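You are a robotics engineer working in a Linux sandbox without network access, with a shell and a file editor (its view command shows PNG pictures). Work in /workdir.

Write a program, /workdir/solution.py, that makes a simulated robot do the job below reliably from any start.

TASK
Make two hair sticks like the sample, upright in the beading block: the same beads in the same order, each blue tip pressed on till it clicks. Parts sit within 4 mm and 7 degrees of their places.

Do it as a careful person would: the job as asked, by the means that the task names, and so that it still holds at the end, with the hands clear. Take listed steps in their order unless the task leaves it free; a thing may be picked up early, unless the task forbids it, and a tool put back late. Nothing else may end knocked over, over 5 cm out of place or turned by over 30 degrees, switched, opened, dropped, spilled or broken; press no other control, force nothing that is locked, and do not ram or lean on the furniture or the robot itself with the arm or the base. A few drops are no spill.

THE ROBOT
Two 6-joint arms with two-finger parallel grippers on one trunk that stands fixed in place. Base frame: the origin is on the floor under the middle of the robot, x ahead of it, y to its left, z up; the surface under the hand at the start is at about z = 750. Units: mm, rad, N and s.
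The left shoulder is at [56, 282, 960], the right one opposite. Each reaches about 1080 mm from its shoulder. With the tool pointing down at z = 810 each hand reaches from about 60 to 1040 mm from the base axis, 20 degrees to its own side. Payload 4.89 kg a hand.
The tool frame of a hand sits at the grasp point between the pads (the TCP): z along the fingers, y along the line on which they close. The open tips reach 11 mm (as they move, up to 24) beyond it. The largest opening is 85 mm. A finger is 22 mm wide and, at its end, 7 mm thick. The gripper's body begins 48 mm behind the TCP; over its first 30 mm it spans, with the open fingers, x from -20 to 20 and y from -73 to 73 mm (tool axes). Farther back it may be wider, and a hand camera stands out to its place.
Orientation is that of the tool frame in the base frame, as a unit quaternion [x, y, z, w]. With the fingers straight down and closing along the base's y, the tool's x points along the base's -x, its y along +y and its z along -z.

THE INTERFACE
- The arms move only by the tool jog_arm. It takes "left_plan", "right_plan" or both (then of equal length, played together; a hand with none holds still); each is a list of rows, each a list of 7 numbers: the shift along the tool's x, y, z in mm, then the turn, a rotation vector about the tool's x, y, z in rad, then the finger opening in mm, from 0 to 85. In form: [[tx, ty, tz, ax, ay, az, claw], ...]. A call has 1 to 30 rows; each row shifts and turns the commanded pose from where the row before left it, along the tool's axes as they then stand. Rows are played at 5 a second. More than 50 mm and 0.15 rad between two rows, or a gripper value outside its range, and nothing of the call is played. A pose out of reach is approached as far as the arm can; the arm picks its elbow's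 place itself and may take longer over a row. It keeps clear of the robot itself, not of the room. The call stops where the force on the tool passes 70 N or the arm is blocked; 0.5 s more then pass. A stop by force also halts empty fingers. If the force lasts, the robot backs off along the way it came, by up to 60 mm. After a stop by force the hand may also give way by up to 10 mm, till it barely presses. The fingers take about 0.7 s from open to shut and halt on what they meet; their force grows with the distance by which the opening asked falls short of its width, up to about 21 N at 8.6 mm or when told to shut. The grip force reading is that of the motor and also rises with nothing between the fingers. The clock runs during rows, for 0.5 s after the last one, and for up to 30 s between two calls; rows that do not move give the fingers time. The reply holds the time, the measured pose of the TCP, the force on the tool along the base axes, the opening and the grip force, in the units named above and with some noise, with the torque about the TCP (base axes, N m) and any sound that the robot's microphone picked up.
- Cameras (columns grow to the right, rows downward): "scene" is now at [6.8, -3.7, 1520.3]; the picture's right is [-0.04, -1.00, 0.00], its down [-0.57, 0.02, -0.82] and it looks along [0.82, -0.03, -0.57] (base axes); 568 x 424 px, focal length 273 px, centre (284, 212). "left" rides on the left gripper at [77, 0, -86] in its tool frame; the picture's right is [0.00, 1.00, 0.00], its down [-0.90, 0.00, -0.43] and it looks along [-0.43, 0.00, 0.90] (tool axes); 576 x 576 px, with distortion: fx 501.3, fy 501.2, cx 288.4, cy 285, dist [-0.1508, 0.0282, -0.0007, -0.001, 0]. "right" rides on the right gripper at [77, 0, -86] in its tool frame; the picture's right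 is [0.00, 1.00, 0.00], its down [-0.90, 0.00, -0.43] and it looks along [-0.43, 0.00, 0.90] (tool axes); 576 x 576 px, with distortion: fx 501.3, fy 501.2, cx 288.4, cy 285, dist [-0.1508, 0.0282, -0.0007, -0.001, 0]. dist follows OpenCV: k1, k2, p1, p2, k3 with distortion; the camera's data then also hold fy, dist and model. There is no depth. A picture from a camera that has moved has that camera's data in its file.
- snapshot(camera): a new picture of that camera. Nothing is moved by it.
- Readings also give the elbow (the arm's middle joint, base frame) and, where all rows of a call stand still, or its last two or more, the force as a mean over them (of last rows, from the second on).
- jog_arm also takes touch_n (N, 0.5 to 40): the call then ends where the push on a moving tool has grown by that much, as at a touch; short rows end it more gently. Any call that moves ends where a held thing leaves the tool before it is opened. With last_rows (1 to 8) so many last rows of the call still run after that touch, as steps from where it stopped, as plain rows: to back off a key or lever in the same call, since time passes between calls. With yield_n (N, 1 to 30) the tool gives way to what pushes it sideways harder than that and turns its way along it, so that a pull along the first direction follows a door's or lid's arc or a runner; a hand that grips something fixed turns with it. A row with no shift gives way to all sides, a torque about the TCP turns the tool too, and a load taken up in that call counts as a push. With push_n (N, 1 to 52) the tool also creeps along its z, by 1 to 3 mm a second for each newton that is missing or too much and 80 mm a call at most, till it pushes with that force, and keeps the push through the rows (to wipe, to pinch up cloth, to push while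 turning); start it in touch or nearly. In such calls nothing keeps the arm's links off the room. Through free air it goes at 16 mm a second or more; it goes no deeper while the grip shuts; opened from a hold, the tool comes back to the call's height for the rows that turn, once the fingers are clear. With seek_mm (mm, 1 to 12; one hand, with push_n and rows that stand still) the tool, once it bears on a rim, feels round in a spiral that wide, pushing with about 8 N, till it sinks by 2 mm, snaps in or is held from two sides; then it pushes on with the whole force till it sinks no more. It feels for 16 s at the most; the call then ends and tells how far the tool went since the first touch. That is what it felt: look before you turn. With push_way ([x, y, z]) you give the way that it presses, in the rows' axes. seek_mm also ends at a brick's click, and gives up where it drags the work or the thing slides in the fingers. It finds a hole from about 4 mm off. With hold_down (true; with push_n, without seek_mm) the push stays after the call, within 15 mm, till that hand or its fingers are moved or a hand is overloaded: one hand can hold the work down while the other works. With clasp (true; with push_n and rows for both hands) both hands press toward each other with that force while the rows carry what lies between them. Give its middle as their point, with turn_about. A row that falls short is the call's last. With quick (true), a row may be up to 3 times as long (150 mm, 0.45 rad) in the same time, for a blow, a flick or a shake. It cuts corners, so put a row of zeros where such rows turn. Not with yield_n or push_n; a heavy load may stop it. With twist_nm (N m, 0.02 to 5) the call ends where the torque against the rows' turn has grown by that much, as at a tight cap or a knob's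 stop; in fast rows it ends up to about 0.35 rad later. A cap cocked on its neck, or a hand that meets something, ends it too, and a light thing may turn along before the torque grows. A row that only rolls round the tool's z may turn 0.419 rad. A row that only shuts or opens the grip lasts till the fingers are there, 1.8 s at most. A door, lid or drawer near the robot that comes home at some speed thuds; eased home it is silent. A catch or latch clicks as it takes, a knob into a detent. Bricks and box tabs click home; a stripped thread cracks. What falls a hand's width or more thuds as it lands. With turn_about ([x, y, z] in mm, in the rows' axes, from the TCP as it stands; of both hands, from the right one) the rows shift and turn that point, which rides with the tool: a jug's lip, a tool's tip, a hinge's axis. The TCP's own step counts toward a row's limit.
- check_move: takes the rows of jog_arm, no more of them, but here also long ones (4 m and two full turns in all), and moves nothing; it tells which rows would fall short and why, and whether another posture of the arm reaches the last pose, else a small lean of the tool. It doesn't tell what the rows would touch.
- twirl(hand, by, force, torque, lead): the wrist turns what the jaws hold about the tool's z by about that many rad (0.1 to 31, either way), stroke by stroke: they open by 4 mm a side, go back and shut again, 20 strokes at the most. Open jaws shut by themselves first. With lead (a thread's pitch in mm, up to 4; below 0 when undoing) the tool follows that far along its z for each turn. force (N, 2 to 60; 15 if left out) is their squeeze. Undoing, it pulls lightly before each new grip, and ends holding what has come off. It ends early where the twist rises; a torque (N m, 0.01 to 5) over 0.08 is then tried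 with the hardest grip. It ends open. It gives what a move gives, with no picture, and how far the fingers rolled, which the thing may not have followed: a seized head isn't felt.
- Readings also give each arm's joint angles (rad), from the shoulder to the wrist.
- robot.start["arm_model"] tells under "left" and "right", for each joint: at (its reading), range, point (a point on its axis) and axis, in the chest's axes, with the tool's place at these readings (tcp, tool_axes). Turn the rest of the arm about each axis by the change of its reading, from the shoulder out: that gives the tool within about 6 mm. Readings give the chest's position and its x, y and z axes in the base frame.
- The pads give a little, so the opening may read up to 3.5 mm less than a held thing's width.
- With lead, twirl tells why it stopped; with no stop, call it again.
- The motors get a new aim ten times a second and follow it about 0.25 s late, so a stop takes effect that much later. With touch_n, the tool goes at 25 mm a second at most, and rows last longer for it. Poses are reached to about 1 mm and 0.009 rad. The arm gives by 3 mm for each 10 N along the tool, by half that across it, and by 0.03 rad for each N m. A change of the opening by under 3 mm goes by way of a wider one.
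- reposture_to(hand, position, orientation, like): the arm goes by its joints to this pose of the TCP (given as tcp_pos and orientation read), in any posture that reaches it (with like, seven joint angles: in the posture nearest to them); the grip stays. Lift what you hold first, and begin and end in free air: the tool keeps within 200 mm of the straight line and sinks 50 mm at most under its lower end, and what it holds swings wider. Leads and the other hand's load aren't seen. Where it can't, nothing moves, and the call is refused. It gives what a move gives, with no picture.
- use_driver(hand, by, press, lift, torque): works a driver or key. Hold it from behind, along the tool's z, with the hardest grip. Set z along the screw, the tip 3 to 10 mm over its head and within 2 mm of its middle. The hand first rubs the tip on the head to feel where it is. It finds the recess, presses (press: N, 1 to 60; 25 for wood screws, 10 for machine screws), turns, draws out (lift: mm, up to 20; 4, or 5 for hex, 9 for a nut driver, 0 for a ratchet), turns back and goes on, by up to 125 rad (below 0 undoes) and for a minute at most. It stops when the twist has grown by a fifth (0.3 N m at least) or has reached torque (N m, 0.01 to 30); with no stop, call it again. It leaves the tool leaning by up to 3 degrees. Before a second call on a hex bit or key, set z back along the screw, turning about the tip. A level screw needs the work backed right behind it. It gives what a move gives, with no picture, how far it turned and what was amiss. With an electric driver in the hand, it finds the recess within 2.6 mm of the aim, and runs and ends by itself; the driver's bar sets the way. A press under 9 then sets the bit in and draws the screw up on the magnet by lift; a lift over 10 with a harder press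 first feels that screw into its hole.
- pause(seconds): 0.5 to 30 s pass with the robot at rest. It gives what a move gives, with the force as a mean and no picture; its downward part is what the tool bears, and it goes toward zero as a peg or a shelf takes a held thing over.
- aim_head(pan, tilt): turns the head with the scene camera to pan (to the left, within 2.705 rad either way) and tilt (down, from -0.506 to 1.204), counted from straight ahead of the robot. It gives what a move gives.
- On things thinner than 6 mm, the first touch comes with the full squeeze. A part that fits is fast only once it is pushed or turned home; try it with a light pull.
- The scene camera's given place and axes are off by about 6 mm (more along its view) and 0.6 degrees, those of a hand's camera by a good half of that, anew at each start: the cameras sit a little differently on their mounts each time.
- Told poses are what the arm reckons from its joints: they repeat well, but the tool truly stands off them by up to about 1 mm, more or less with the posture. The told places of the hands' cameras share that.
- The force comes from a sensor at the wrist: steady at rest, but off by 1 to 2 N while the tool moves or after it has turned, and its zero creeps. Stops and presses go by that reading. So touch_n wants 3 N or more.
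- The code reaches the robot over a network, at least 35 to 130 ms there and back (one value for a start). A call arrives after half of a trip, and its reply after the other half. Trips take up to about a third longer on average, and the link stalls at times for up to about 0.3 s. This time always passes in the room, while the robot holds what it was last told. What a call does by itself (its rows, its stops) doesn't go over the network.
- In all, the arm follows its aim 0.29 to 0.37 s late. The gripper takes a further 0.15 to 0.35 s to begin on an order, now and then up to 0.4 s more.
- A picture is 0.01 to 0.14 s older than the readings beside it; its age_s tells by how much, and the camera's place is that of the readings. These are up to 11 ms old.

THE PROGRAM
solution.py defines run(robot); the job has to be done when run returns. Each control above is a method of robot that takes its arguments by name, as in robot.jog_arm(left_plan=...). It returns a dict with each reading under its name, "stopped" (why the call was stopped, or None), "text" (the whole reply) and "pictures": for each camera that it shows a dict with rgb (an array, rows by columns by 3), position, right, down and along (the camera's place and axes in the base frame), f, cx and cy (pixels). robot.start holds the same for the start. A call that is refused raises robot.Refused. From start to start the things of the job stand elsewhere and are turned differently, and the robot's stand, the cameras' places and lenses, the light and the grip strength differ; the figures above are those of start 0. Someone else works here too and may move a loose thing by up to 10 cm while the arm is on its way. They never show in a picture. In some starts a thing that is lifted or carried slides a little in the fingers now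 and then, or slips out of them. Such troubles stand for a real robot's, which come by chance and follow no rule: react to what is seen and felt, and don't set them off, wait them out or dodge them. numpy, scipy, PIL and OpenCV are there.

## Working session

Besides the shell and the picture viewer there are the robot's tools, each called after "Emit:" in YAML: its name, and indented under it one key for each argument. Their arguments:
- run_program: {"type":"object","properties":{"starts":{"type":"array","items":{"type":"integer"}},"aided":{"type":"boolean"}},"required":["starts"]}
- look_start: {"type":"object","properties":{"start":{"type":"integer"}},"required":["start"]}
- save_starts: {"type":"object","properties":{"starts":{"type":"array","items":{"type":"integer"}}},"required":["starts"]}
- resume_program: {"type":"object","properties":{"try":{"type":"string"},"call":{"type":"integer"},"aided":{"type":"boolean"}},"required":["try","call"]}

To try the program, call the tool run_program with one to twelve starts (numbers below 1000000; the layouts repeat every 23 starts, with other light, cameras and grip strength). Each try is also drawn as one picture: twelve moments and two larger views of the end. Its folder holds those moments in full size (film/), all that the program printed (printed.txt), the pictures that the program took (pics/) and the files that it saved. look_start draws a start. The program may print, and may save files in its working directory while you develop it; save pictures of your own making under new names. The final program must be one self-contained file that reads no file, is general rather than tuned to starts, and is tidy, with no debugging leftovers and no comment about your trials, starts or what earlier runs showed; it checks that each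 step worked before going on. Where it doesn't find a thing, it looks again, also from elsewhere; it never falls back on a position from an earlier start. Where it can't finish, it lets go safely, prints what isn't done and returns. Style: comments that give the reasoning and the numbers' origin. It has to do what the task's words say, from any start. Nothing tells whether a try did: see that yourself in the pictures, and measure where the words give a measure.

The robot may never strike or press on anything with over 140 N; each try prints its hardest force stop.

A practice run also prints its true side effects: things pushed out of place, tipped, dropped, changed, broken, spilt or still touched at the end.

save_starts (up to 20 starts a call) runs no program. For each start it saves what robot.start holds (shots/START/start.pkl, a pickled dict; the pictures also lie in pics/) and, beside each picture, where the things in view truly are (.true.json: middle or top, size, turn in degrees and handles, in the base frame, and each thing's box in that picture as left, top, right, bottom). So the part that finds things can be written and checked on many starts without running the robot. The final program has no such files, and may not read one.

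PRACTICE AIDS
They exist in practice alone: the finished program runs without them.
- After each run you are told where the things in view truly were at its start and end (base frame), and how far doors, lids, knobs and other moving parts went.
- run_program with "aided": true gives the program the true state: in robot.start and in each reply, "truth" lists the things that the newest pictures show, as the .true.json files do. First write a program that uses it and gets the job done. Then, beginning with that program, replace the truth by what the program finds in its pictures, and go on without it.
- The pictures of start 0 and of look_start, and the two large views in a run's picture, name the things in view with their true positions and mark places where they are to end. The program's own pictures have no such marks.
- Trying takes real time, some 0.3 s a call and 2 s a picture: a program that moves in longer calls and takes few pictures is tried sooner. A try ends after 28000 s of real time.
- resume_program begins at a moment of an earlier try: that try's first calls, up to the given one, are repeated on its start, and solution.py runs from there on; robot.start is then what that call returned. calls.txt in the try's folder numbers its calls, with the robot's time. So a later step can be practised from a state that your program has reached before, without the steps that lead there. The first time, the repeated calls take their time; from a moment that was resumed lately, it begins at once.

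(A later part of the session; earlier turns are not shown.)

Emit:
run_program:
  starts: [150,151,152,153,154,155,156,157,158,159,160,168]

```text
start 150: the program ran to its end; ended at 1113 s after 590 calls; force stops 0; side effects: none; picture: runs/020_start150/film.png
truly, at the start (base frame, mm): hair stick middle [695.0, 150.0, 774.0], turned 0.0 degrees; barrel bead middle [802.0, 343.0, 765.0], turned 106.0 degrees; disc bead middle [751.0, 365.0, 763.0], turned -109.0 degrees; round bead middle [731.0, 27.0, 765.0], turned -78.0 degrees; small bead middle [907.0, 128.0, 764.0], turned 2.0 degrees; hair stick middle [742.0, 150.0, 774.0], turned 0.0 degrees; disc bead middle [737.0, -47.0, 763.0], turned -141.0 degrees; round bead middle [895.0, 84.0, 765.0], turned -20.0 degrees; small bead middle [699.0, -29.0, 764.0], turned 78.0 degrees; pointed tip middle [622.0, 190.0, 757.0], turned -123.0 degrees; pointed tip middle [677.0, -73.0, 767.0], turned -145.0 degrees; flat paint brush middle [705.0, 485.0, 754.0], turned -98.0 degrees; resin brush middle [738.0, 485.0, 753.0], turned -94.0 degrees; sample middle [882.0, 300.0, 852.0], turned -90.0 degrees; mixing dish middle [840.0, 450.0, 763.0], turned -60.0 degrees; beading block middle [825.0, 150.0, 784.0], turned -90.0 degrees
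truly, at the end (base frame, mm): hair stick middle [826.0, 191.0, 850.0], turned -37.0 degrees; barrel bead middle [827.0, 192.0, 883.0], turned 99.0 degrees; disc bead middle [827.0, 192.0, 895.0], turned -60.0 degrees; round bead middle [827.0, 192.0, 907.0], turned -68.0 degrees; small bead middle [826.0, 108.0, 921.0], turned 22.0 degrees; hair stick middle [825.0, 109.0, 850.0], turned -56.0 degrees; barrel bead middle [826.0, 108.0, 883.0], turned -59.0 degrees; disc bead middle [826.0, 108.0, 895.0], turned -131.0 degrees; round bead middle [826.0, 108.0, 907.0], turned -31.0 degrees; small bead middle [828.0, 192.0, 921.0], turned 99.0 degrees; pointed tip middle [826.0, 107.0, 936.0], turned -116.0 degrees; pointed tip middle [827.0, 192.0, 936.0], turned -116.0 degrees; polishing cloth middle [571.0, -505.0, 768.0], its own corners [[503.0, -430.0, 755.0], [485.0, -513.0, 756.0], [652.0, -527.0, 751.0], [612.0, -407.0, 751.0]], 24% lying open; painted t-shirt middle [553.0, 689.0, 782.0], its own corners (two of the hem, then the upper outer ends) [[474.0, 685.0, 751.0], [546.0, 693.0, 751.0], [602.0, 591.0, 751.0], [498.0, 766.0, 751.0]], the middle of its top edge [637.0, 667.0, 755.0], 20% lying open; flat paint brush middle [705.0, 485.0, 754.0], turned -98.0 degrees; resin brush middle [738.0, 485.0, 753.0], turned -94.0 degrees
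truly, parts that move: curing lamp button slides from 0 (shut) to 2 (open) mm: -0 at the start, -0 to -0 on the way, -0 at the end
[85] The sample, from the collar up: red bead, white bead, green bead, yellow bead
[499] Trying again: the left arm did not arrive: stopped in row 23 (left hand): the held thing left the tool; the commanded pose is now the measured one.
[590] Both hair sticks stand finished in the block.
[590] calls 590 cpu 218 10:46 11:29

start 151: the program ran to its end; ended at 1112 s after 553 calls; force stops 0; side effects: none; picture: runs/020_start151/film.png
truly, at the start (base frame, mm): hair stick middle [745.0, -49.0, 774.0], turned 0.0 degrees; barrel bead middle [866.0, 127.0, 765.0], turned 110.0 degrees; disc bead middle [797.0, 82.0, 763.0], turned 33.0 degrees; round bead middle [780.0, 176.0, 765.0], turned 59.0 degrees; small bead middle [821.0, -111.0, 764.0], turned 158.0 degrees; hair stick middle [792.0, -49.0, 774.0], turned 0.0 degrees; disc bead middle [757.0, -338.0, 759.0], turned -58.0 degrees; round bead middle [927.0, -230.0, 765.0], turned -107.0 degrees; small bead middle [894.0, -275.0, 764.0], turned -60.0 degrees; pointed tip middle [868.0, -168.0, 767.0], turned 3.0 degrees; pointed tip middle [904.0, -160.0, 767.0], turned 8.0 degrees; painted t-shirt middle [603.0, 489.0, 782.0], its own corners (two of the hem, then the upper outer ends) [[524.0, 485.0, 751.0], [596.0, 493.0, 751.0], [652.0, 391.0, 751.0], [548.0, 566.0, 751.0]], the middle of its top edge [687.0, 467.0, 755.0], 20% lying open; flat paint brush middle [755.0, 285.0, 754.0], turned -98.0 degrees; resin brush middle [788.0, 285.0, 753.0], turned -94.0 degrees
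truly, at the end (base frame, mm): hair stick middle [876.0, -9.0, 850.0], turned -17.0 degrees; disc bead middle [876.0, -9.0, 895.0], turned 39.0 degrees; round bead middle [877.0, -9.0, 907.0], turned 131.0 degrees; small bead middle [877.0, -9.0, 921.0], turned 172.0 degrees; hair stick middle [876.0, -89.0, 850.0], turned -51.0 degrees; barrel bead middle [877.0, -88.0, 883.0], turned -131.0 degrees; disc bead middle [878.0, -88.0, 895.0], turned -24.0 degrees; round bead middle [878.0, -88.0, 907.0], turned -96.0 degrees; small bead middle [877.0, -89.0, 921.0], turned -41.0 degrees; pointed tip middle [878.0, -88.0, 936.0], turned 15.0 degrees; pointed tip middle [877.0, -9.0, 936.0], turned -6.0 degrees; painted t-shirt middle [603.0, 489.0, 782.0], its own corners (two of the hem, then the upper outer ends) [[524.0, 485.0, 751.0], [596.0, 493.0, 751.0], [652.0, 391.0, 751.0], [548.0, 566.0, 751.0]], the middle of its top edge [687.0, 467.0, 755.0], 20% lying open
truly, parts that move: banding wheel turns from 0 (shut) to 360 (open) degrees: -0 at the start, -0 to -0 on the way, -0 at the end; curing lamp button slides from 0 (shut) to 2 (open) mm: -0 at the start, -0 to -0 on the way, -0 at the end
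[110] The sample, from the collar up: red bead, white bead, green bead, yellow bead
[153] Trying again: the stick is no longer where it was.
[553] Both hair sticks stand finished in the block.
[553] calls 553 cpu 213 10:46 11:27

start 152: the program ran to its end; ended at 1127 s after 570 calls; force stops 0; side effects: none; picture: runs/020_start152/film.png
truly, at the start (base frame, mm): hair stick middle [745.0, 100.0, 774.0], turned 0.0 degrees; barrel bead middle [874.0, 278.0, 765.0], turned 122.0 degrees; disc bead middle [778.0, 374.0, 758.0], turned 88.0 degrees; round bead middle [950.0, 174.0, 765.0], turned -8.0 degrees; small bead middle [934.0, 35.0, 764.0], turned -19.0 degrees; hair stick middle [792.0, 100.0, 774.0], turned 0.0 degrees; barrel bead middle [827.0, -21.0, 765.0], turned -84.0 degrees; disc bead middle [726.0, 301.0, 763.0], turned 104.0 degrees; round bead middle [766.0, -91.0, 765.0], turned 55.0 degrees; small bead middle [884.0, -46.0, 764.0], turned 134.0 degrees; pointed tip middle [812.0, 364.0, 757.0], turned -92.0 degrees; pointed tip middle [942.0, -27.0, 767.0], turned 32.0 degrees; wooden liner brush middle [765.0, -245.0, 753.0], turned 103.0 degrees; flat paint brush middle [755.0, 435.0, 754.0], turned -98.0 degrees; resin brush middle [788.0, 435.0, 753.0], turned -94.0 degrees; sample middle [932.0, 250.0, 852.0], turned -90.0 degrees
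truly, at the end (base frame, mm): hair stick middle [877.0, 139.0, 850.0], turned -36.0 degrees; barrel bead middle [878.0, 139.0, 883.0], turned 117.0 degrees; disc bead middle [875.0, 62.0, 895.0], turned 174.0 degrees; round bead middle [875.0, 63.0, 907.0], turned 26.0 degrees; small bead middle [874.0, 62.0, 921.0], turned 29.0 degrees; hair stick middle [875.0, 61.0, 850.0], turned -70.0 degrees; barrel bead middle [875.0, 62.0, 883.0], turned -82.0 degrees; disc bead middle [878.0, 139.0, 895.0], turned 165.0 degrees; round bead middle [878.0, 139.0, 907.0], turned 71.0 degrees; small bead middle [879.0, 139.0, 921.0], turned 137.0 degrees; pointed tip middle [879.0, 139.0, 936.0], turned 19.0 degrees; pointed tip middle [875.0, 63.0, 936.0], turned 39.0 degrees; polishing cloth middle [621.0, -555.0, 768.0], its own corners [[553.0, -480.0, 755.0], [535.0, -563.0, 756.0], [702.0, -577.0, 751.0], [662.0, -457.0, 751.0]], 24% lying open; painted t-shirt middle [603.0, 639.0, 782.0], its own corners (two of the hem, then the upper outer ends) [[524.0, 635.0, 751.0], [596.0, 643.0, 751.0], [652.0, 541.0, 751.0], [548.0, 716.0, 751.0]], the middle of its top edge [687.0, 617.0, 755.0], 20% lying open; flat paint brush middle [755.0, 435.0, 754.0], turned -98.0 degrees
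truly, parts that move: banding wheel turns from 0 (shut) to 360 (open) degrees: -0 at the start, -0 to -0 on the way, -0 at the end
[86] The sample, from the collar up: red bead, white bead, green bead, yellow bead
[570] Both hair sticks stand finished in the block.
[570] calls 570 cpu 214 10:46 11:28

start 153: the program ran to its end; ended at 967 s after 525 calls; force stops 0; side effects: none; picture: runs/020_start153/film.png
truly, at the start (base frame, mm): hair stick middle [695.0, 0.0, 774.0], turned 0.0 degrees; barrel bead middle [813.0, 179.0, 765.0], turned 112.0 degrees; disc bead middle [677.0, -136.0, 763.0], turned 47.0 degrees; round bead middle [765.0, 248.0, 758.0], turned 70.0 degrees; small bead middle [701.0, 208.0, 764.0], turned -103.0 degrees; hair stick middle [742.0, 0.0, 774.0], turned 0.0 degrees; barrel bead middle [846.0, -162.0, 765.0], turned -56.0 degrees; disc bead middle [674.0, -179.0, 763.0], turned 6.0 degrees; round bead middle [790.0, -225.0, 765.0], turned 93.0 degrees; small bead middle [905.0, -72.0, 764.0], turned 129.0 degrees; pointed tip middle [735.0, 119.0, 767.0], turned 100.0 degrees; pointed tip middle [894.0, -136.0, 767.0], turned 83.0 degrees; wooden liner brush middle [715.0, -345.0, 753.0], turned 103.0 degrees; blue paint jar lid middle [825.0, -275.0, 785.0], turned -80.0 degrees; flat paint brush middle [705.0, 335.0, 754.0], turned -98.0 degrees; blue paint jar middle [825.0, -275.0, 768.0], turned -80.0 degrees
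truly, at the end (base frame, mm): hair stick middle [826.0, 40.0, 850.0], turned -15.0 degrees; barrel bead middle [826.0, 40.0, 883.0], turned 104.0 degrees; disc bead middle [824.0, -43.0, 895.0], turned 32.0 degrees; round bead middle [827.0, 41.0, 907.0], turned -49.0 degrees; small bead middle [826.0, 41.0, 921.0], turned -13.0 degrees; hair stick middle [824.0, -42.0, 850.0], turned -37.0 degrees; barrel bead middle [824.0, -43.0, 883.0], turned -53.0 degrees; disc bead middle [826.0, 41.0, 895.0], turned 180.0 degrees; round bead middle [824.0, -44.0, 907.0], turned 77.0 degrees; small bead middle [824.0, -44.0, 921.0], turned 130.0 degrees; pointed tip middle [826.0, 41.0, 936.0], turned 113.0 degrees; painted t-shirt middle [553.0, 539.0, 782.0], its own corners (two of the hem, then the upper outer ends) [[474.0, 535.0, 751.0], [546.0, 543.0, 751.0], [602.0, 441.0, 751.0], [498.0, 616.0, 751.0]], the middle of its top edge [637.0, 517.0, 755.0], 20% lying open; polishing cloth middle [571.0, -655.0, 768.0], its own corners [[503.0, -580.0, 755.0], [484.0, -663.0, 756.0], [652.0, -677.0, 751.0], [612.0, -557.0, 751.0]], 24% lying open; flat paint brush middle [705.0, 335.0, 754.0], turned -98.0 degrees; wooden liner brush middle [715.0, -345.0, 753.0], turned 103.0 degrees; yellow pendant middle [780.0, 560.0, 805.0], turned -90.0 degrees
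truly, parts that move: banding wheel turns from 0 (shut) to 360 (open) degrees: -0 at the start, -0 to -0 on the way, -0 at the end; curing lamp button slides from 0 (shut) to 2 (open) mm: -0 at the start, -0 to -0 on the way, -0 at the end; curing lamp drawer slides from 0 (shut) to 100 (open) mm: 0 at the start, 0 to 0 on the way, 0 at the end
[91] The sample, from the collar up: red bead, white bead, green bead, yellow bead
[525] Both hair sticks stand finished in the block.
[525] calls 525 cpu 191 10:46 11:22

start 154: the program ran to its end; ended at 1108 s after 549 calls; force stops 0; side effects: none; picture: runs/020_start154/film.png
truly, at the start (base frame, mm): hair stick middle [695.0, 0.0, 774.0], turned 0.0 degrees; barrel bead middle [705.0, 224.0, 765.0], turned -163.0 degrees; round bead middle [755.0, 243.0, 757.0], turned 166.0 degrees; hair stick middle [742.0, 0.0, 774.0], turned 0.0 degrees; barrel bead middle [762.0, -269.0, 757.0], turned 48.0 degrees; disc bead middle [689.0, -194.0, 763.0], turned 119.0 degrees; round bead middle [878.0, -152.0, 765.0], turned -167.0 degrees; pointed tip middle [804.0, 189.0, 767.0], turned 28.0 degrees; pointed tip middle [709.0, 181.0, 767.0], turned -22.0 degrees; wooden liner brush middle [715.0, -345.0, 753.0], turned 103.0 degrees; cotton bud middle [785.0, -360.0, 752.0], turned 70.0 degrees; blue paint jar lid middle [825.0, -275.0, 785.0], turned -80.0 degrees; cotton bud middle [808.0, -385.0, 752.0], turned 81.0 degrees; blue paint jar middle [825.0, -275.0, 768.0], turned -80.0 degrees; necklace middle [822.0, -462.0, 752.0], turned -90.0 degrees; water glass middle [900.0, -365.0, 787.0], turned -90.0 degrees
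truly, at the end (base frame, mm): hair stick middle [825.0, 40.0, 850.0], turned -15.0 degrees; barrel bead middle [824.0, 41.0, 883.0], turned 67.0 degrees; disc bead middle [825.0, -41.0, 895.0], turned 9.0 degrees; round bead middle [824.0, 41.0, 907.0], turned 159.0 degrees; small bead middle [825.0, -41.0, 921.0], turned -30.0 degrees; hair stick middle [825.0, -40.0, 850.0], turned -52.0 degrees; barrel bead middle [825.0, -40.0, 883.0], turned 6.0 degrees; disc bead middle [824.0, 41.0, 895.0], turned -69.0 degrees; round bead middle [825.0, -40.0, 907.0], turned -163.0 degrees; small bead middle [824.0, 41.0, 921.0], turned -48.0 degrees; pointed tip middle [824.0, 41.0, 936.0], turned 39.0 degrees; painted t-shirt middle [553.0, 539.0, 782.0], its own corners (two of the hem, then the upper outer ends) [[474.0, 535.0, 751.0], [546.0, 543.0, 751.0], [602.0, 441.0, 751.0], [498.0, 616.0, 751.0]], the middle of its top edge [637.0, 517.0, 755.0], 20% lying open; polishing cloth middle [571.0, -655.0, 768.0], its own corners [[503.0, -580.0, 755.0], [484.0, -663.0, 756.0], [652.0, -677.0, 751.0], [612.0, -557.0, 751.0]], 24% lying open; flat paint brush middle [705.0, 335.0, 754.0], turned -98.0 degrees; wooden liner brush middle [715.0, -345.0, 753.0], turned 103.0 degrees; resin brush middle [738.0, 335.0, 753.0], turned -94.0 degrees
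truly, parts that move: banding wheel turns from 0 (shut) to 360 (open) degrees: -0 at the start, -0 to -0 on the way, -0 at the end; curing lamp button slides from 0 (shut) to 2 (open) mm: -0 at the start, -0 to -0 on the way, -0 at the end
[93] The sample, from the collar up: red bead, white bead, green bead, yellow bead
[549] Both hair sticks stand finished in the block.
[549] calls 549 cpu 219 10:46 11:27

start 155: the program ran to its end; ended at 1225 s after 634 calls; force stops 0; side effects: none; picture: runs/020_start155/film.png
truly, at the start (base frame, mm): hair stick middle [745.0, -50.0, 774.0], turned 0.0 degrees; barrel bead middle [876.0, 81.0, 765.0], turned 100.0 degrees; disc bead middle [945.0, -193.0, 763.0], turned 119.0 degrees; round bead middle [792.0, 156.0, 765.0], turned -51.0 degrees; small bead middle [736.0, 168.0, 764.0], turned 156.0 degrees; hair stick middle [792.0, -50.0, 774.0], turned 0.0 degrees; disc bead middle [951.0, -271.0, 763.0], turned 126.0 degrees; round bead middle [720.0, -234.0, 765.0], turned -158.0 degrees; small bead middle [827.0, 95.0, 764.0], turned 105.0 degrees; pointed tip middle [761.0, -176.0, 767.0], turned -65.0 degrees; pointed tip middle [864.0, -274.0, 767.0], turned -10.0 degrees; wooden liner brush middle [765.0, -395.0, 753.0], turned 103.0 degrees; blue paint jar lid middle [875.0, -325.0, 785.0], turned -80.0 degrees; blue paint jar middle [875.0, -325.0, 768.0], turned -80.0 degrees; cotton bud middle [835.0, -410.0, 752.0], turned 70.0 degrees; flat paint brush middle [755.0, 285.0, 754.0], turned -98.0 degrees
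truly, at the end (base frame, mm): hair stick middle [876.0, -10.0, 850.0], turned 75.0 degrees; barrel bead middle [875.0, -9.0, 883.0], turned 86.0 degrees; disc bead middle [876.0, -9.0, 895.0], turned 136.0 degrees; round bead middle [876.0, -9.0, 907.0], turned 169.0 degrees; small bead middle [875.0, -9.0, 921.0], turned 141.0 degrees; hair stick middle [875.0, -90.0, 850.0], turned -45.0 degrees; barrel bead middle [875.0, -90.0, 883.0], turned -99.0 degrees; disc bead middle [875.0, -91.0, 895.0], turned 155.0 degrees; round bead middle [875.0, -90.0, 907.0], turned 147.0 degrees; small bead middle [875.0, -90.0, 921.0], turned 136.0 degrees; pointed tip middle [875.0, -90.0, 936.0], turned -68.0 degrees; painted t-shirt middle [603.0, 489.0, 782.0], its own corners (two of the hem, then the upper outer ends) [[524.0, 485.0, 751.0], [596.0, 493.0, 751.0], [652.0, 391.0, 751.0], [548.0, 566.0, 751.0]], the middle of its top edge [687.0, 467.0, 755.0], 20% lying open
truly, parts that move: banding wheel turns from 0 (shut) to 360 (open) degrees: -0 at the start, -0 to -0 on the way, -0 at the end; curing lamp button slides from 0 (shut) to 2 (open) mm: -0 at the start, -0 to -0 on the way, -0 at the end
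[110] The sample, from the collar up: red bead, white bead, green bead, yellow bead
[182] Trying again: the right arm did not arrive: stopped in row 9 (right hand): the held thing left the tool; the commanded pose is now the measured one.
[507] Trying again: the left arm did not arrive: stopped in row 9 (left hand): the held thing left the tool; the commanded pose is now the measured one.
[634] Both hair sticks stand finished in the block.
[634] calls 634 cpu 252 10:46 11:32

start 156: the program ran to its end; ended at 1008 s after 522 calls; force stops 0; side effects: none; picture: runs/020_start156/film.png
truly, at the start (base frame, mm): hair stick middle [695.0, 100.0, 774.0], turned 0.0 degrees; barrel bead middle [749.0, 375.0, 760.0], turned -132.0 degrees; disc bead middle [689.0, 342.0, 758.0], turned -46.0 degrees; round bead middle [732.0, 307.0, 765.0], turned 16.0 degrees; small bead middle [797.0, 234.0, 764.0], turned -154.0 degrees; hair stick middle [742.0, 100.0, 774.0], turned 0.0 degrees; disc bead middle [738.0, -72.0, 763.0], turned 5.0 degrees; round bead middle [782.0, -150.0, 757.0], turned -153.0 degrees; small bead middle [654.0, -87.0, 757.0], turned 97.0 degrees; pointed tip middle [782.0, 319.0, 767.0], turned 8.0 degrees; wooden liner brush middle [715.0, -245.0, 753.0], turned 103.0 degrees; cotton bud middle [785.0, -260.0, 752.0], turned 70.0 degrees; blue paint jar lid middle [825.0, -175.0, 785.0], turned -80.0 degrees; cotton bud middle [808.0, -285.0, 752.0], turned 81.0 degrees; blue paint jar middle [825.0, -175.0, 768.0], turned -80.0 degrees; necklace middle [822.0, -362.0, 752.0], turned -90.0 degrees
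truly, at the end (base frame, mm): hair stick middle [825.0, 140.0, 850.0], turned -48.0 degrees; barrel bead middle [824.0, 140.0, 883.0], turned -175.0 degrees; disc bead middle [828.0, 60.0, 895.0], turned 115.0 degrees; round bead middle [824.0, 140.0, 907.0], turned 57.0 degrees; small bead middle [828.0, 59.0, 921.0], turned -167.0 degrees; hair stick middle [826.0, 60.0, 850.0], turned -68.0 degrees; barrel bead middle [828.0, 60.0, 883.0], turned -12.0 degrees; disc bead middle [824.0, 140.0, 895.0], turned 24.0 degrees; round bead middle [828.0, 60.0, 907.0], turned -81.0 degrees; small bead middle [824.0, 140.0, 921.0], turned -123.0 degrees; pointed tip middle [825.0, 140.0, 936.0], turned 34.0 degrees; polishing cloth middle [571.0, -555.0, 768.0], its own corners [[503.0, -480.0, 755.0], [485.0, -563.0, 756.0], [652.0, -577.0, 751.0], [612.0, -457.0, 751.0]], 24% lying open; painted t-shirt middle [553.0, 639.0, 782.0], its own corners (two of the hem, then the upper outer ends) [[474.0, 635.0, 751.0], [546.0, 643.0, 751.0], [602.0, 541.0, 751.0], [498.0, 716.0, 751.0]], the middle of its top edge [637.0, 617.0, 755.0], 20% lying open; flat paint brush middle [705.0, 435.0, 753.0], turned -98.0 degrees; resin brush middle [741.0, 445.0, 753.0], turned -90.0 degrees
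truly, parts that move: banding wheel turns from 0 (shut) to 360 (open) degrees: -0 at the start, -0 to -0 on the way, -0 at the end
[85] The sample, from the collar up: red bead, white bead, green bead, yellow bead
[522] Both hair sticks stand finished in the block.
[522] calls 522 cpu 193 10:46 11:23

start 157: the program ran to its end; ended at 1065 s after 540 calls; force stops 0; side effects: none; picture: runs/020_start157/film.png
truly, at the start (base frame, mm): hair stick middle [695.0, 50.0, 774.0], turned 0.0 degrees; barrel bead middle [748.0, 315.0, 759.0], turned 40.0 degrees; round bead middle [624.0, 66.0, 758.0], turned -43.0 degrees; small bead middle [738.0, 251.0, 764.0], turned -22.0 degrees; hair stick middle [742.0, 50.0, 774.0], turned 0.0 degrees; barrel bead middle [695.0, 223.0, 765.0], turned -53.0 degrees; disc bead middle [702.0, -216.0, 758.0], turned -48.0 degrees; round bead middle [775.0, -153.0, 765.0], turned 56.0 degrees; small bead middle [699.0, -148.0, 764.0], turned 129.0 degrees; pointed tip middle [830.0, 257.0, 767.0], turned -11.0 degrees; pointed tip middle [861.0, -111.0, 767.0], turned 168.0 degrees; flat paint brush middle [705.0, 385.0, 754.0], turned -98.0 degrees; resin brush middle [738.0, 385.0, 753.0], turned -95.0 degrees; painted t-shirt middle [553.0, 589.0, 782.0], its own corners (two of the hem, then the upper outer ends) [[474.0, 585.0, 751.0], [546.0, 593.0, 751.0], [602.0, 491.0, 751.0], [498.0, 666.0, 751.0]], the middle of its top edge [637.0, 567.0, 755.0], 20% lying open; wooden liner brush middle [715.0, -295.0, 753.0], turned 104.0 degrees; mixing dish middle [840.0, 350.0, 763.0], turned -60.0 degrees
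truly, at the end (base frame, mm): hair stick middle [823.0, 90.0, 850.0], turned -39.0 degrees; barrel bead middle [822.0, 90.0, 883.0], turned -25.0 degrees; disc bead middle [827.0, 12.0, 895.0], turned -33.0 degrees; round bead middle [821.0, 91.0, 907.0], turned -15.0 degrees; small bead middle [821.0, 91.0, 921.0], turned 2.0 degrees; hair stick middle [826.0, 11.0, 850.0], turned -70.0 degrees; barrel bead middle [827.0, 12.0, 883.0], turned 18.0 degrees; disc bead middle [822.0, 90.0, 895.0], turned -24.0 degrees; round bead middle [827.0, 12.0, 907.0], turned 71.0 degrees; small bead middle [827.0, 12.0, 921.0], turned 68.0 degrees; pointed tip middle [821.0, 91.0, 936.0], turned -25.0 degrees; painted t-shirt middle [553.0, 589.0, 782.0], its own corners (two of the hem, then the upper outer ends) [[474.0, 585.0, 751.0], [546.0, 593.0, 751.0], [602.0, 491.0, 751.0], [498.0, 666.0, 751.0]], the middle of its top edge [637.0, 567.0, 755.0], 20% lying open; polishing cloth middle [571.0, -605.0, 768.0], its own corners [[503.0, -530.0, 755.0], [485.0, -613.0, 756.0], [652.0, -627.0, 751.0], [612.0, -507.0, 751.0]], 24% lying open; flat paint brush middle [705.0, 385.0, 754.0], turned -98.0 degrees; resin brush middle [738.0, 385.0, 753.0], turned -95.0 degrees; wooden liner brush middle [715.0, -295.0, 753.0], turned 104.0 degrees
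truly, parts that move: banding wheel turns from 0 (shut) to 360 (open) degrees: -0 at the start, -0 to -0 on the way, -0 at the end; curing lamp button slides from 0 (shut) to 2 (open) mm: -0 at the start, -0 to -0 on the way, -0 at the end
[91] The sample, from the collar up: red bead, white bead, green bead, yellow bead
[540] Both hair sticks stand finished in the block.
[540] calls 540 cpu 208 10:45 11:25

start 158: the program ran to its end; ended at 1351 s after 676 calls; force stops 0; side effects: bud was pushed out of place; picture: runs/020_start158/film.png
truly, at the start (base frame, mm): hair stick middle [745.0, 0.0, 774.0], turned 0.0 degrees; barrel bead middle [794.0, 194.0, 765.0], turned 5.0 degrees; disc bead middle [749.0, 129.0, 763.0], turned -82.0 degrees; round bead middle [818.0, 139.0, 765.0], turned 1.0 degrees; small bead middle [722.0, 246.0, 756.0], turned -174.0 degrees; hair stick middle [792.0, 0.0, 774.0], turned 0.0 degrees; barrel bead middle [763.0, -280.0, 757.0], turned 112.0 degrees; disc bead middle [875.0, 112.0, 763.0], turned 137.0 degrees; round bead middle [680.0, -176.0, 757.0], turned 69.0 degrees; small bead middle [863.0, -126.0, 764.0], turned 158.0 degrees; pointed tip middle [958.0, -49.0, 767.0], turned 20.0 degrees; pointed tip middle [959.0, 78.0, 767.0], turned -104.0 degrees; flat paint brush middle [755.0, 335.0, 754.0], turned -98.0 degrees; resin brush middle [788.0, 335.0, 753.0], turned -94.0 degrees; painted t-shirt middle [603.0, 539.0, 782.0], its own corners (two of the hem, then the upper outer ends) [[524.0, 535.0, 751.0], [596.0, 543.0, 751.0], [652.0, 441.0, 751.0], [548.0, 616.0, 751.0]], the middle of its top edge [687.0, 517.0, 755.0], 20% lying open; mixing dish middle [890.0, 300.0, 763.0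], turned -60.0 degrees
truly, at the end (base frame, mm): hair stick middle [877.0, 40.0, 850.0], turned -9.0 degrees; barrel bead middle [877.0, -39.0, 883.0], turned -1.0 degrees; disc bead middle [878.0, 39.0, 895.0], turned -52.0 degrees; round bead middle [877.0, -39.0, 907.0], turned 14.0 degrees; small bead middle [879.0, 39.0, 921.0], turned 133.0 degrees; hair stick middle [876.0, -40.0, 850.0], turned -38.0 degrees; barrel bead middle [878.0, 39.0, 883.0], turned -87.0 degrees; disc bead middle [877.0, -39.0, 895.0], turned 110.0 degrees; round bead middle [879.0, 39.0, 907.0], turned 83.0 degrees; small bead middle [877.0, -39.0, 921.0], turned 149.0 degrees; pointed tip middle [879.0, 39.0, 936.0], turned -22.0 degrees; painted t-shirt middle [603.0, 539.0, 782.0], its own corners (two of the hem, then the upper outer ends) [[524.0, 535.0, 751.0], [596.0, 543.0, 751.0], [652.0, 441.0, 751.0], [548.0, 616.0, 751.0]], the middle of its top edge [687.0, 517.0, 755.0], 20% lying open; polishing cloth middle [621.0, -655.0, 768.0], its own corners [[553.0, -580.0, 755.0], [534.0, -663.0, 756.0], [702.0, -677.0, 751.0], [662.0, -557.0, 751.0]], 24% lying open
truly, parts that move: banding wheel turns from 0 (shut) to 360 (open) degrees: -0 at the start, -0 to -0 on the way, -0 at the end; curing lamp button slides from 0 (shut) to 2 (open) mm: -0 at the start, -0 to -0 on the way, -0 at the end; curing lamp drawer slides from 0 (shut) to 100 (open) mm: 0 at the start, 0 to 0 on the way, 0 at the end
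[93] The sample, from the collar up: red bead, white bead, green bead, yellow bead
[126] Trying again: the blue tip is no longer where it was.
[142] Trying again: the fingers closed to 0.0 mm, which is not the white bead.
[179] Trying again: the blue tip has slipped out of the fingers.
[295] Trying again: the fingers closed to 4.9 mm, which is not the red bead.
[676] Both hair sticks stand finished in the block.
[676] calls 676 cpu 297 10:46 11:37

start 159: the program ran to its end; ended at 1080 s after 568 calls; force stops 0; side effects: none; picture: runs/020_start159/film.png
truly, at the start (base frame, mm): hair stick middle [695.0, 101.0, 774.0], turned 0.0 degrees; barrel bead middle [704.0, 341.0, 759.0], turned 7.0 degrees; disc bead middle [778.0, 205.0, 763.0], turned -55.0 degrees; round bead middle [837.0, 313.0, 765.0], turned -89.0 degrees; small bead middle [770.0, 38.0, 764.0], turned -85.0 degrees; hair stick middle [742.0, 101.0, 774.0], turned 0.0 degrees; barrel bead middle [780.0, -146.0, 757.0], turned 140.0 degrees; disc bead middle [677.0, -166.0, 755.0], turned 140.0 degrees; round bead middle [827.0, -46.0, 765.0], turned -173.0 degrees; small bead middle [816.0, 5.0, 764.0], turned -62.0 degrees; pointed tip middle [716.0, 280.0, 767.0], turned -48.0 degrees; pointed tip middle [896.0, -128.0, 767.0], turned 149.0 degrees; flat paint brush middle [705.0, 435.0, 754.0], turned -99.0 degrees; resin brush middle [738.0, 435.0, 753.0], turned -94.0 degrees; wooden liner brush middle [715.0, -245.0, 753.0], turned 103.0 degrees; painted t-shirt middle [553.0, 639.0, 782.0], its own corners (two of the hem, then the upper outer ends) [[474.0, 635.0, 751.0], [546.0, 643.0, 751.0], [602.0, 541.0, 751.0], [498.0, 716.0, 751.0]], the middle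 of its top edge [637.0, 617.0, 755.0], 20% lying open
truly, at the end (base frame, mm): hair stick middle [825.0, 140.0, 850.0], turned -40.0 degrees; barrel bead middle [824.0, 140.0, 883.0], turned 28.0 degrees; disc bead middle [824.0, 140.0, 895.0], turned -48.0 degrees; round bead middle [825.0, 140.0, 907.0], turned -107.0 degrees; small bead middle [821.0, 61.0, 921.0], turned -67.0 degrees; hair stick middle [823.0, 60.0, 850.0], turned -67.0 degrees; barrel bead middle [822.0, 61.0, 883.0], turned -133.0 degrees; disc bead middle [822.0, 61.0, 895.0], turned 169.0 degrees; round bead middle [822.0, 61.0, 907.0], turned -176.0 degrees; small bead middle [824.0, 140.0, 921.0], turned -48.0 degrees; pointed tip middle [824.0, 140.0, 936.0], turned -32.0 degrees; polishing cloth middle [571.0, -555.0, 768.0], its own corners [[503.0, -480.0, 755.0], [485.0, -563.0, 756.0], [653.0, -576.0, 751.0], [612.0, -457.0, 751.0]], 24% lying open; painted t-shirt middle [553.0, 639.0, 782.0], its own corners (two of the hem, then the upper outer ends) [[474.0, 635.0, 751.0], [546.0, 643.0, 751.0], [602.0, 541.0, 751.0], [498.0, 716.0, 751.0]], the middle of its top edge [637.0, 617.0, 755.0], 20% lying open; flat paint brush middle [705.0, 435.0, 754.0], turned -99.0 degrees; resin brush middle [738.0, 435.0, 753.0], turned -94.0 degrees
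truly, parts that move: banding wheel turns from 0 (shut) to 360 (open) degrees: -0 at the start, -0 to -0 on the way, -0 at the end; red jewellery box lid turns from 0 (shut) to 105 (open) degrees: -0 at the start, -0 to -0 on the way, -0 at the end; plain jewellery box lid turns from 0 (shut) to 105 (open) degrees: -0 at the start, -0 to -0 on the way, -0 at the end; curing lamp drawer slides from 0 (shut) to 100 (open) mm: 0 at the start, 0 to 0 on the way, 0 at the end
[85] The sample, from the collar up: red bead, white bead, green bead, yellow bead
[263] Trying again: the yellow bead is no longer where it was.
[568] Both hair sticks stand finished in the block.
[568] calls 568 cpu 215 10:45 11:24

start 160: the program ran to its end; ended at 1062 s after 540 calls; force stops 0; side effects: none; picture: runs/020_start160/film.png
truly, at the start (base frame, mm): hair stick middle [695.0, 50.0, 774.0], turned 0.0 degrees; barrel bead middle [669.0, 255.0, 765.0], turned -108.0 degrees; disc bead middle [908.0, 39.0, 763.0], turned -47.0 degrees; round bead middle [724.0, 293.0, 757.0], turned 175.0 degrees; small bead middle [635.0, 89.0, 756.0], turned -160.0 degrees; hair stick middle [742.0, 50.0, 774.0], turned 0.0 degrees; barrel bead middle [736.0, -212.0, 757.0], turned -168.0 degrees; disc bead middle [904.0, -151.0, 763.0], turned 178.0 degrees; round bead middle [812.0, -167.0, 765.0], turned -45.0 degrees; small bead middle [857.0, -140.0, 764.0], turned 128.0 degrees; pointed tip middle [776.0, 162.0, 767.0], turned -166.0 degrees; pointed tip middle [724.0, -105.0, 767.0], turned -125.0 degrees; flat paint brush middle [705.0, 385.0, 754.0], turned -98.0 degrees; resin brush middle [738.0, 385.0, 753.0], turned -94.0 degrees; mixing dish middle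 [840.0, 350.0, 763.0], turned -60.0 degrees; sample middle [882.0, 200.0, 852.0], turned -90.0 degrees
truly, at the end (base frame, mm): hair stick middle [827.0, 89.0, 850.0], turned -39.0 degrees; barrel bead middle [828.0, 89.0, 883.0], turned -52.0 degrees; disc bead middle [825.0, 11.0, 895.0], turned -28.0 degrees; round bead middle [829.0, 88.0, 907.0], turned 116.0 degrees; small bead middle [825.0, 11.0, 921.0], turned -120.0 degrees; hair stick middle [825.0, 10.0, 850.0], turned -68.0 degrees; barrel bead middle [825.0, 11.0, 883.0], turned -150.0 degrees; disc bead middle [829.0, 89.0, 895.0], turned -174.0 degrees; round bead middle [825.0, 11.0, 907.0], turned -71.0 degrees; small bead middle [829.0, 88.0, 921.0], turned 143.0 degrees; pointed tip middle [829.0, 89.0, 936.0], turned -171.0 degrees; painted t-shirt middle [553.0, 589.0, 782.0], its own corners (two of the hem, then the upper outer ends) [[474.0, 585.0, 751.0], [546.0, 593.0, 751.0], [602.0, 491.0, 751.0], [498.0, 666.0, 751.0]], the middle of its top edge [637.0, 567.0, 755.0], 20% lying open; polishing cloth middle [571.0, -605.0, 768.0], its own corners [[503.0, -530.0, 755.0], [485.0, -613.0, 756.0], [652.0, -627.0, 751.0], [612.0, -507.0, 751.0]], 24% lying open; flat paint brush middle [705.0, 385.0, 754.0], turned -98.0 degrees; resin brush middle [738.0, 385.0, 753.0], turned -94.0 degrees; wooden liner brush middle [715.0, -295.0, 753.0], turned 103.0 degrees
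truly, parts that move: banding wheel turns from 0 (shut) to 360 (open) degrees: -0 at the start, -0 to -0 on the way, -0 at the end
[84] The sample, from the collar up: red bead, white bead, green bead, yellow bead
[540] Both hair sticks stand finished in the block.
[540] calls 540 cpu 214 10:45 11:24

start 168: the program ran to its end; ended at 1166 s after 583 calls; force stops 0; side effects: none; picture: runs/020_start168/film.png
truly, at the start (base frame, mm): hair stick middle [795.0, 150.0, 774.0], turned 0.0 degrees; barrel bead middle [932.0, 365.0, 765.0], turned 25.0 degrees; disc bead middle [759.0, 81.0, 760.0], turned -17.0 degrees; round bead middle [860.0, 14.0, 765.0], turned -170.0 degrees; hair stick middle [842.0, 150.0, 774.0], turned 0.0 degrees; barrel bead middle [942.0, 11.0, 765.0], turned 103.0 degrees; disc bead middle [865.0, -28.0, 763.0], turned 84.0 degrees; round bead middle [983.0, 66.0, 765.0], turned -81.0 degrees; small bead middle [870.0, -147.0, 756.0], turned -50.0 degrees; pointed tip middle [744.0, 33.0, 757.0], turned -58.0 degrees; pointed tip middle [833.0, -102.0, 757.0], turned 155.0 degrees
truly, at the end (base frame, mm): hair stick middle [926.0, 189.0, 850.0], turned 31.0 degrees; barrel bead middle [927.0, 189.0, 883.0], turned 53.0 degrees; disc bead middle [927.0, 189.0, 895.0], turned 69.0 degrees; round bead middle [928.0, 189.0, 907.0], turned 159.0 degrees; small bead middle [928.0, 189.0, 921.0], turned -99.0 degrees; hair stick middle [927.0, 109.0, 850.0], turned 19.0 degrees; barrel bead middle [927.0, 109.0, 883.0], turned 110.0 degrees; disc bead middle [927.0, 109.0, 895.0], turned 93.0 degrees; round bead middle [928.0, 109.0, 907.0], turned -9.0 degrees; small bead middle [928.0, 109.0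, 921.0], turned 67.0 degrees; pointed tip middle [928.0, 189.0, 936.0], turned -53.0 degrees; polishing cloth middle [671.0, -505.0, 768.0], its own corners [[603.0, -430.0, 755.0], [585.0, -513.0, 756.0], [752.0, -527.0, 751.0], [712.0, -407.0, 751.0]], 24% lying open
truly, parts that move: banding wheel turns from 0 (shut) to 360 (open) degrees: -0 at the start, -0 to -0 on the way, -0 at the end
[85] The sample, from the collar up: red bead, white bead, green bead, yellow bead
[298] Trying again: the yellow bead has turned too far in the fingers.
[302] Trying again: the yellow bead has turned too far in the fingers.
[583] Both hair sticks stand finished in the block.
[583] calls 583 cpu 203 10:45 11:28
```

```bash
cd /workdir; ls; ls runs* 2>/dev/null | tail -30; wc -l src/*.py; cat build.sh
```

```text
build.sh
dev
mont.py
pics
runs
shots
solution.py
src
start0
t1.py
017_start98
017_start99
018_start115
018_start116
018_start117
018_start118
018_start119
018_start120
018_start121
018_start122
018_start123
018_start124
018_start125
018_start126
019_start127
019_start128
019_start129
019_start145
020_start150
020_start151
020_start152
020_start153
020_start154
020_start155
020_start156
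020_start157
020_start158
020_start159
020_start160
020_start168
   108 src/a_head.py
    56 src/b_hand.py
   161 src/c_view.py
    77 src/d_block.py
   398 src/e_parts.py
    99 src/f_terrain.py
   283 src/g_arm.py
   199 src/h_plan.py
   291 src/i_bench.py
   341 src/j_job.py
  2013 total
#!/bin/bash
# lib.py = the program proper; solution.py gets the dev files given as arguments appended
cd /workdir && cat src/*.py > dev/lib.py && if [ "$1" != lib ]; then cat src/*.py "$@" > solution.py; fi
```

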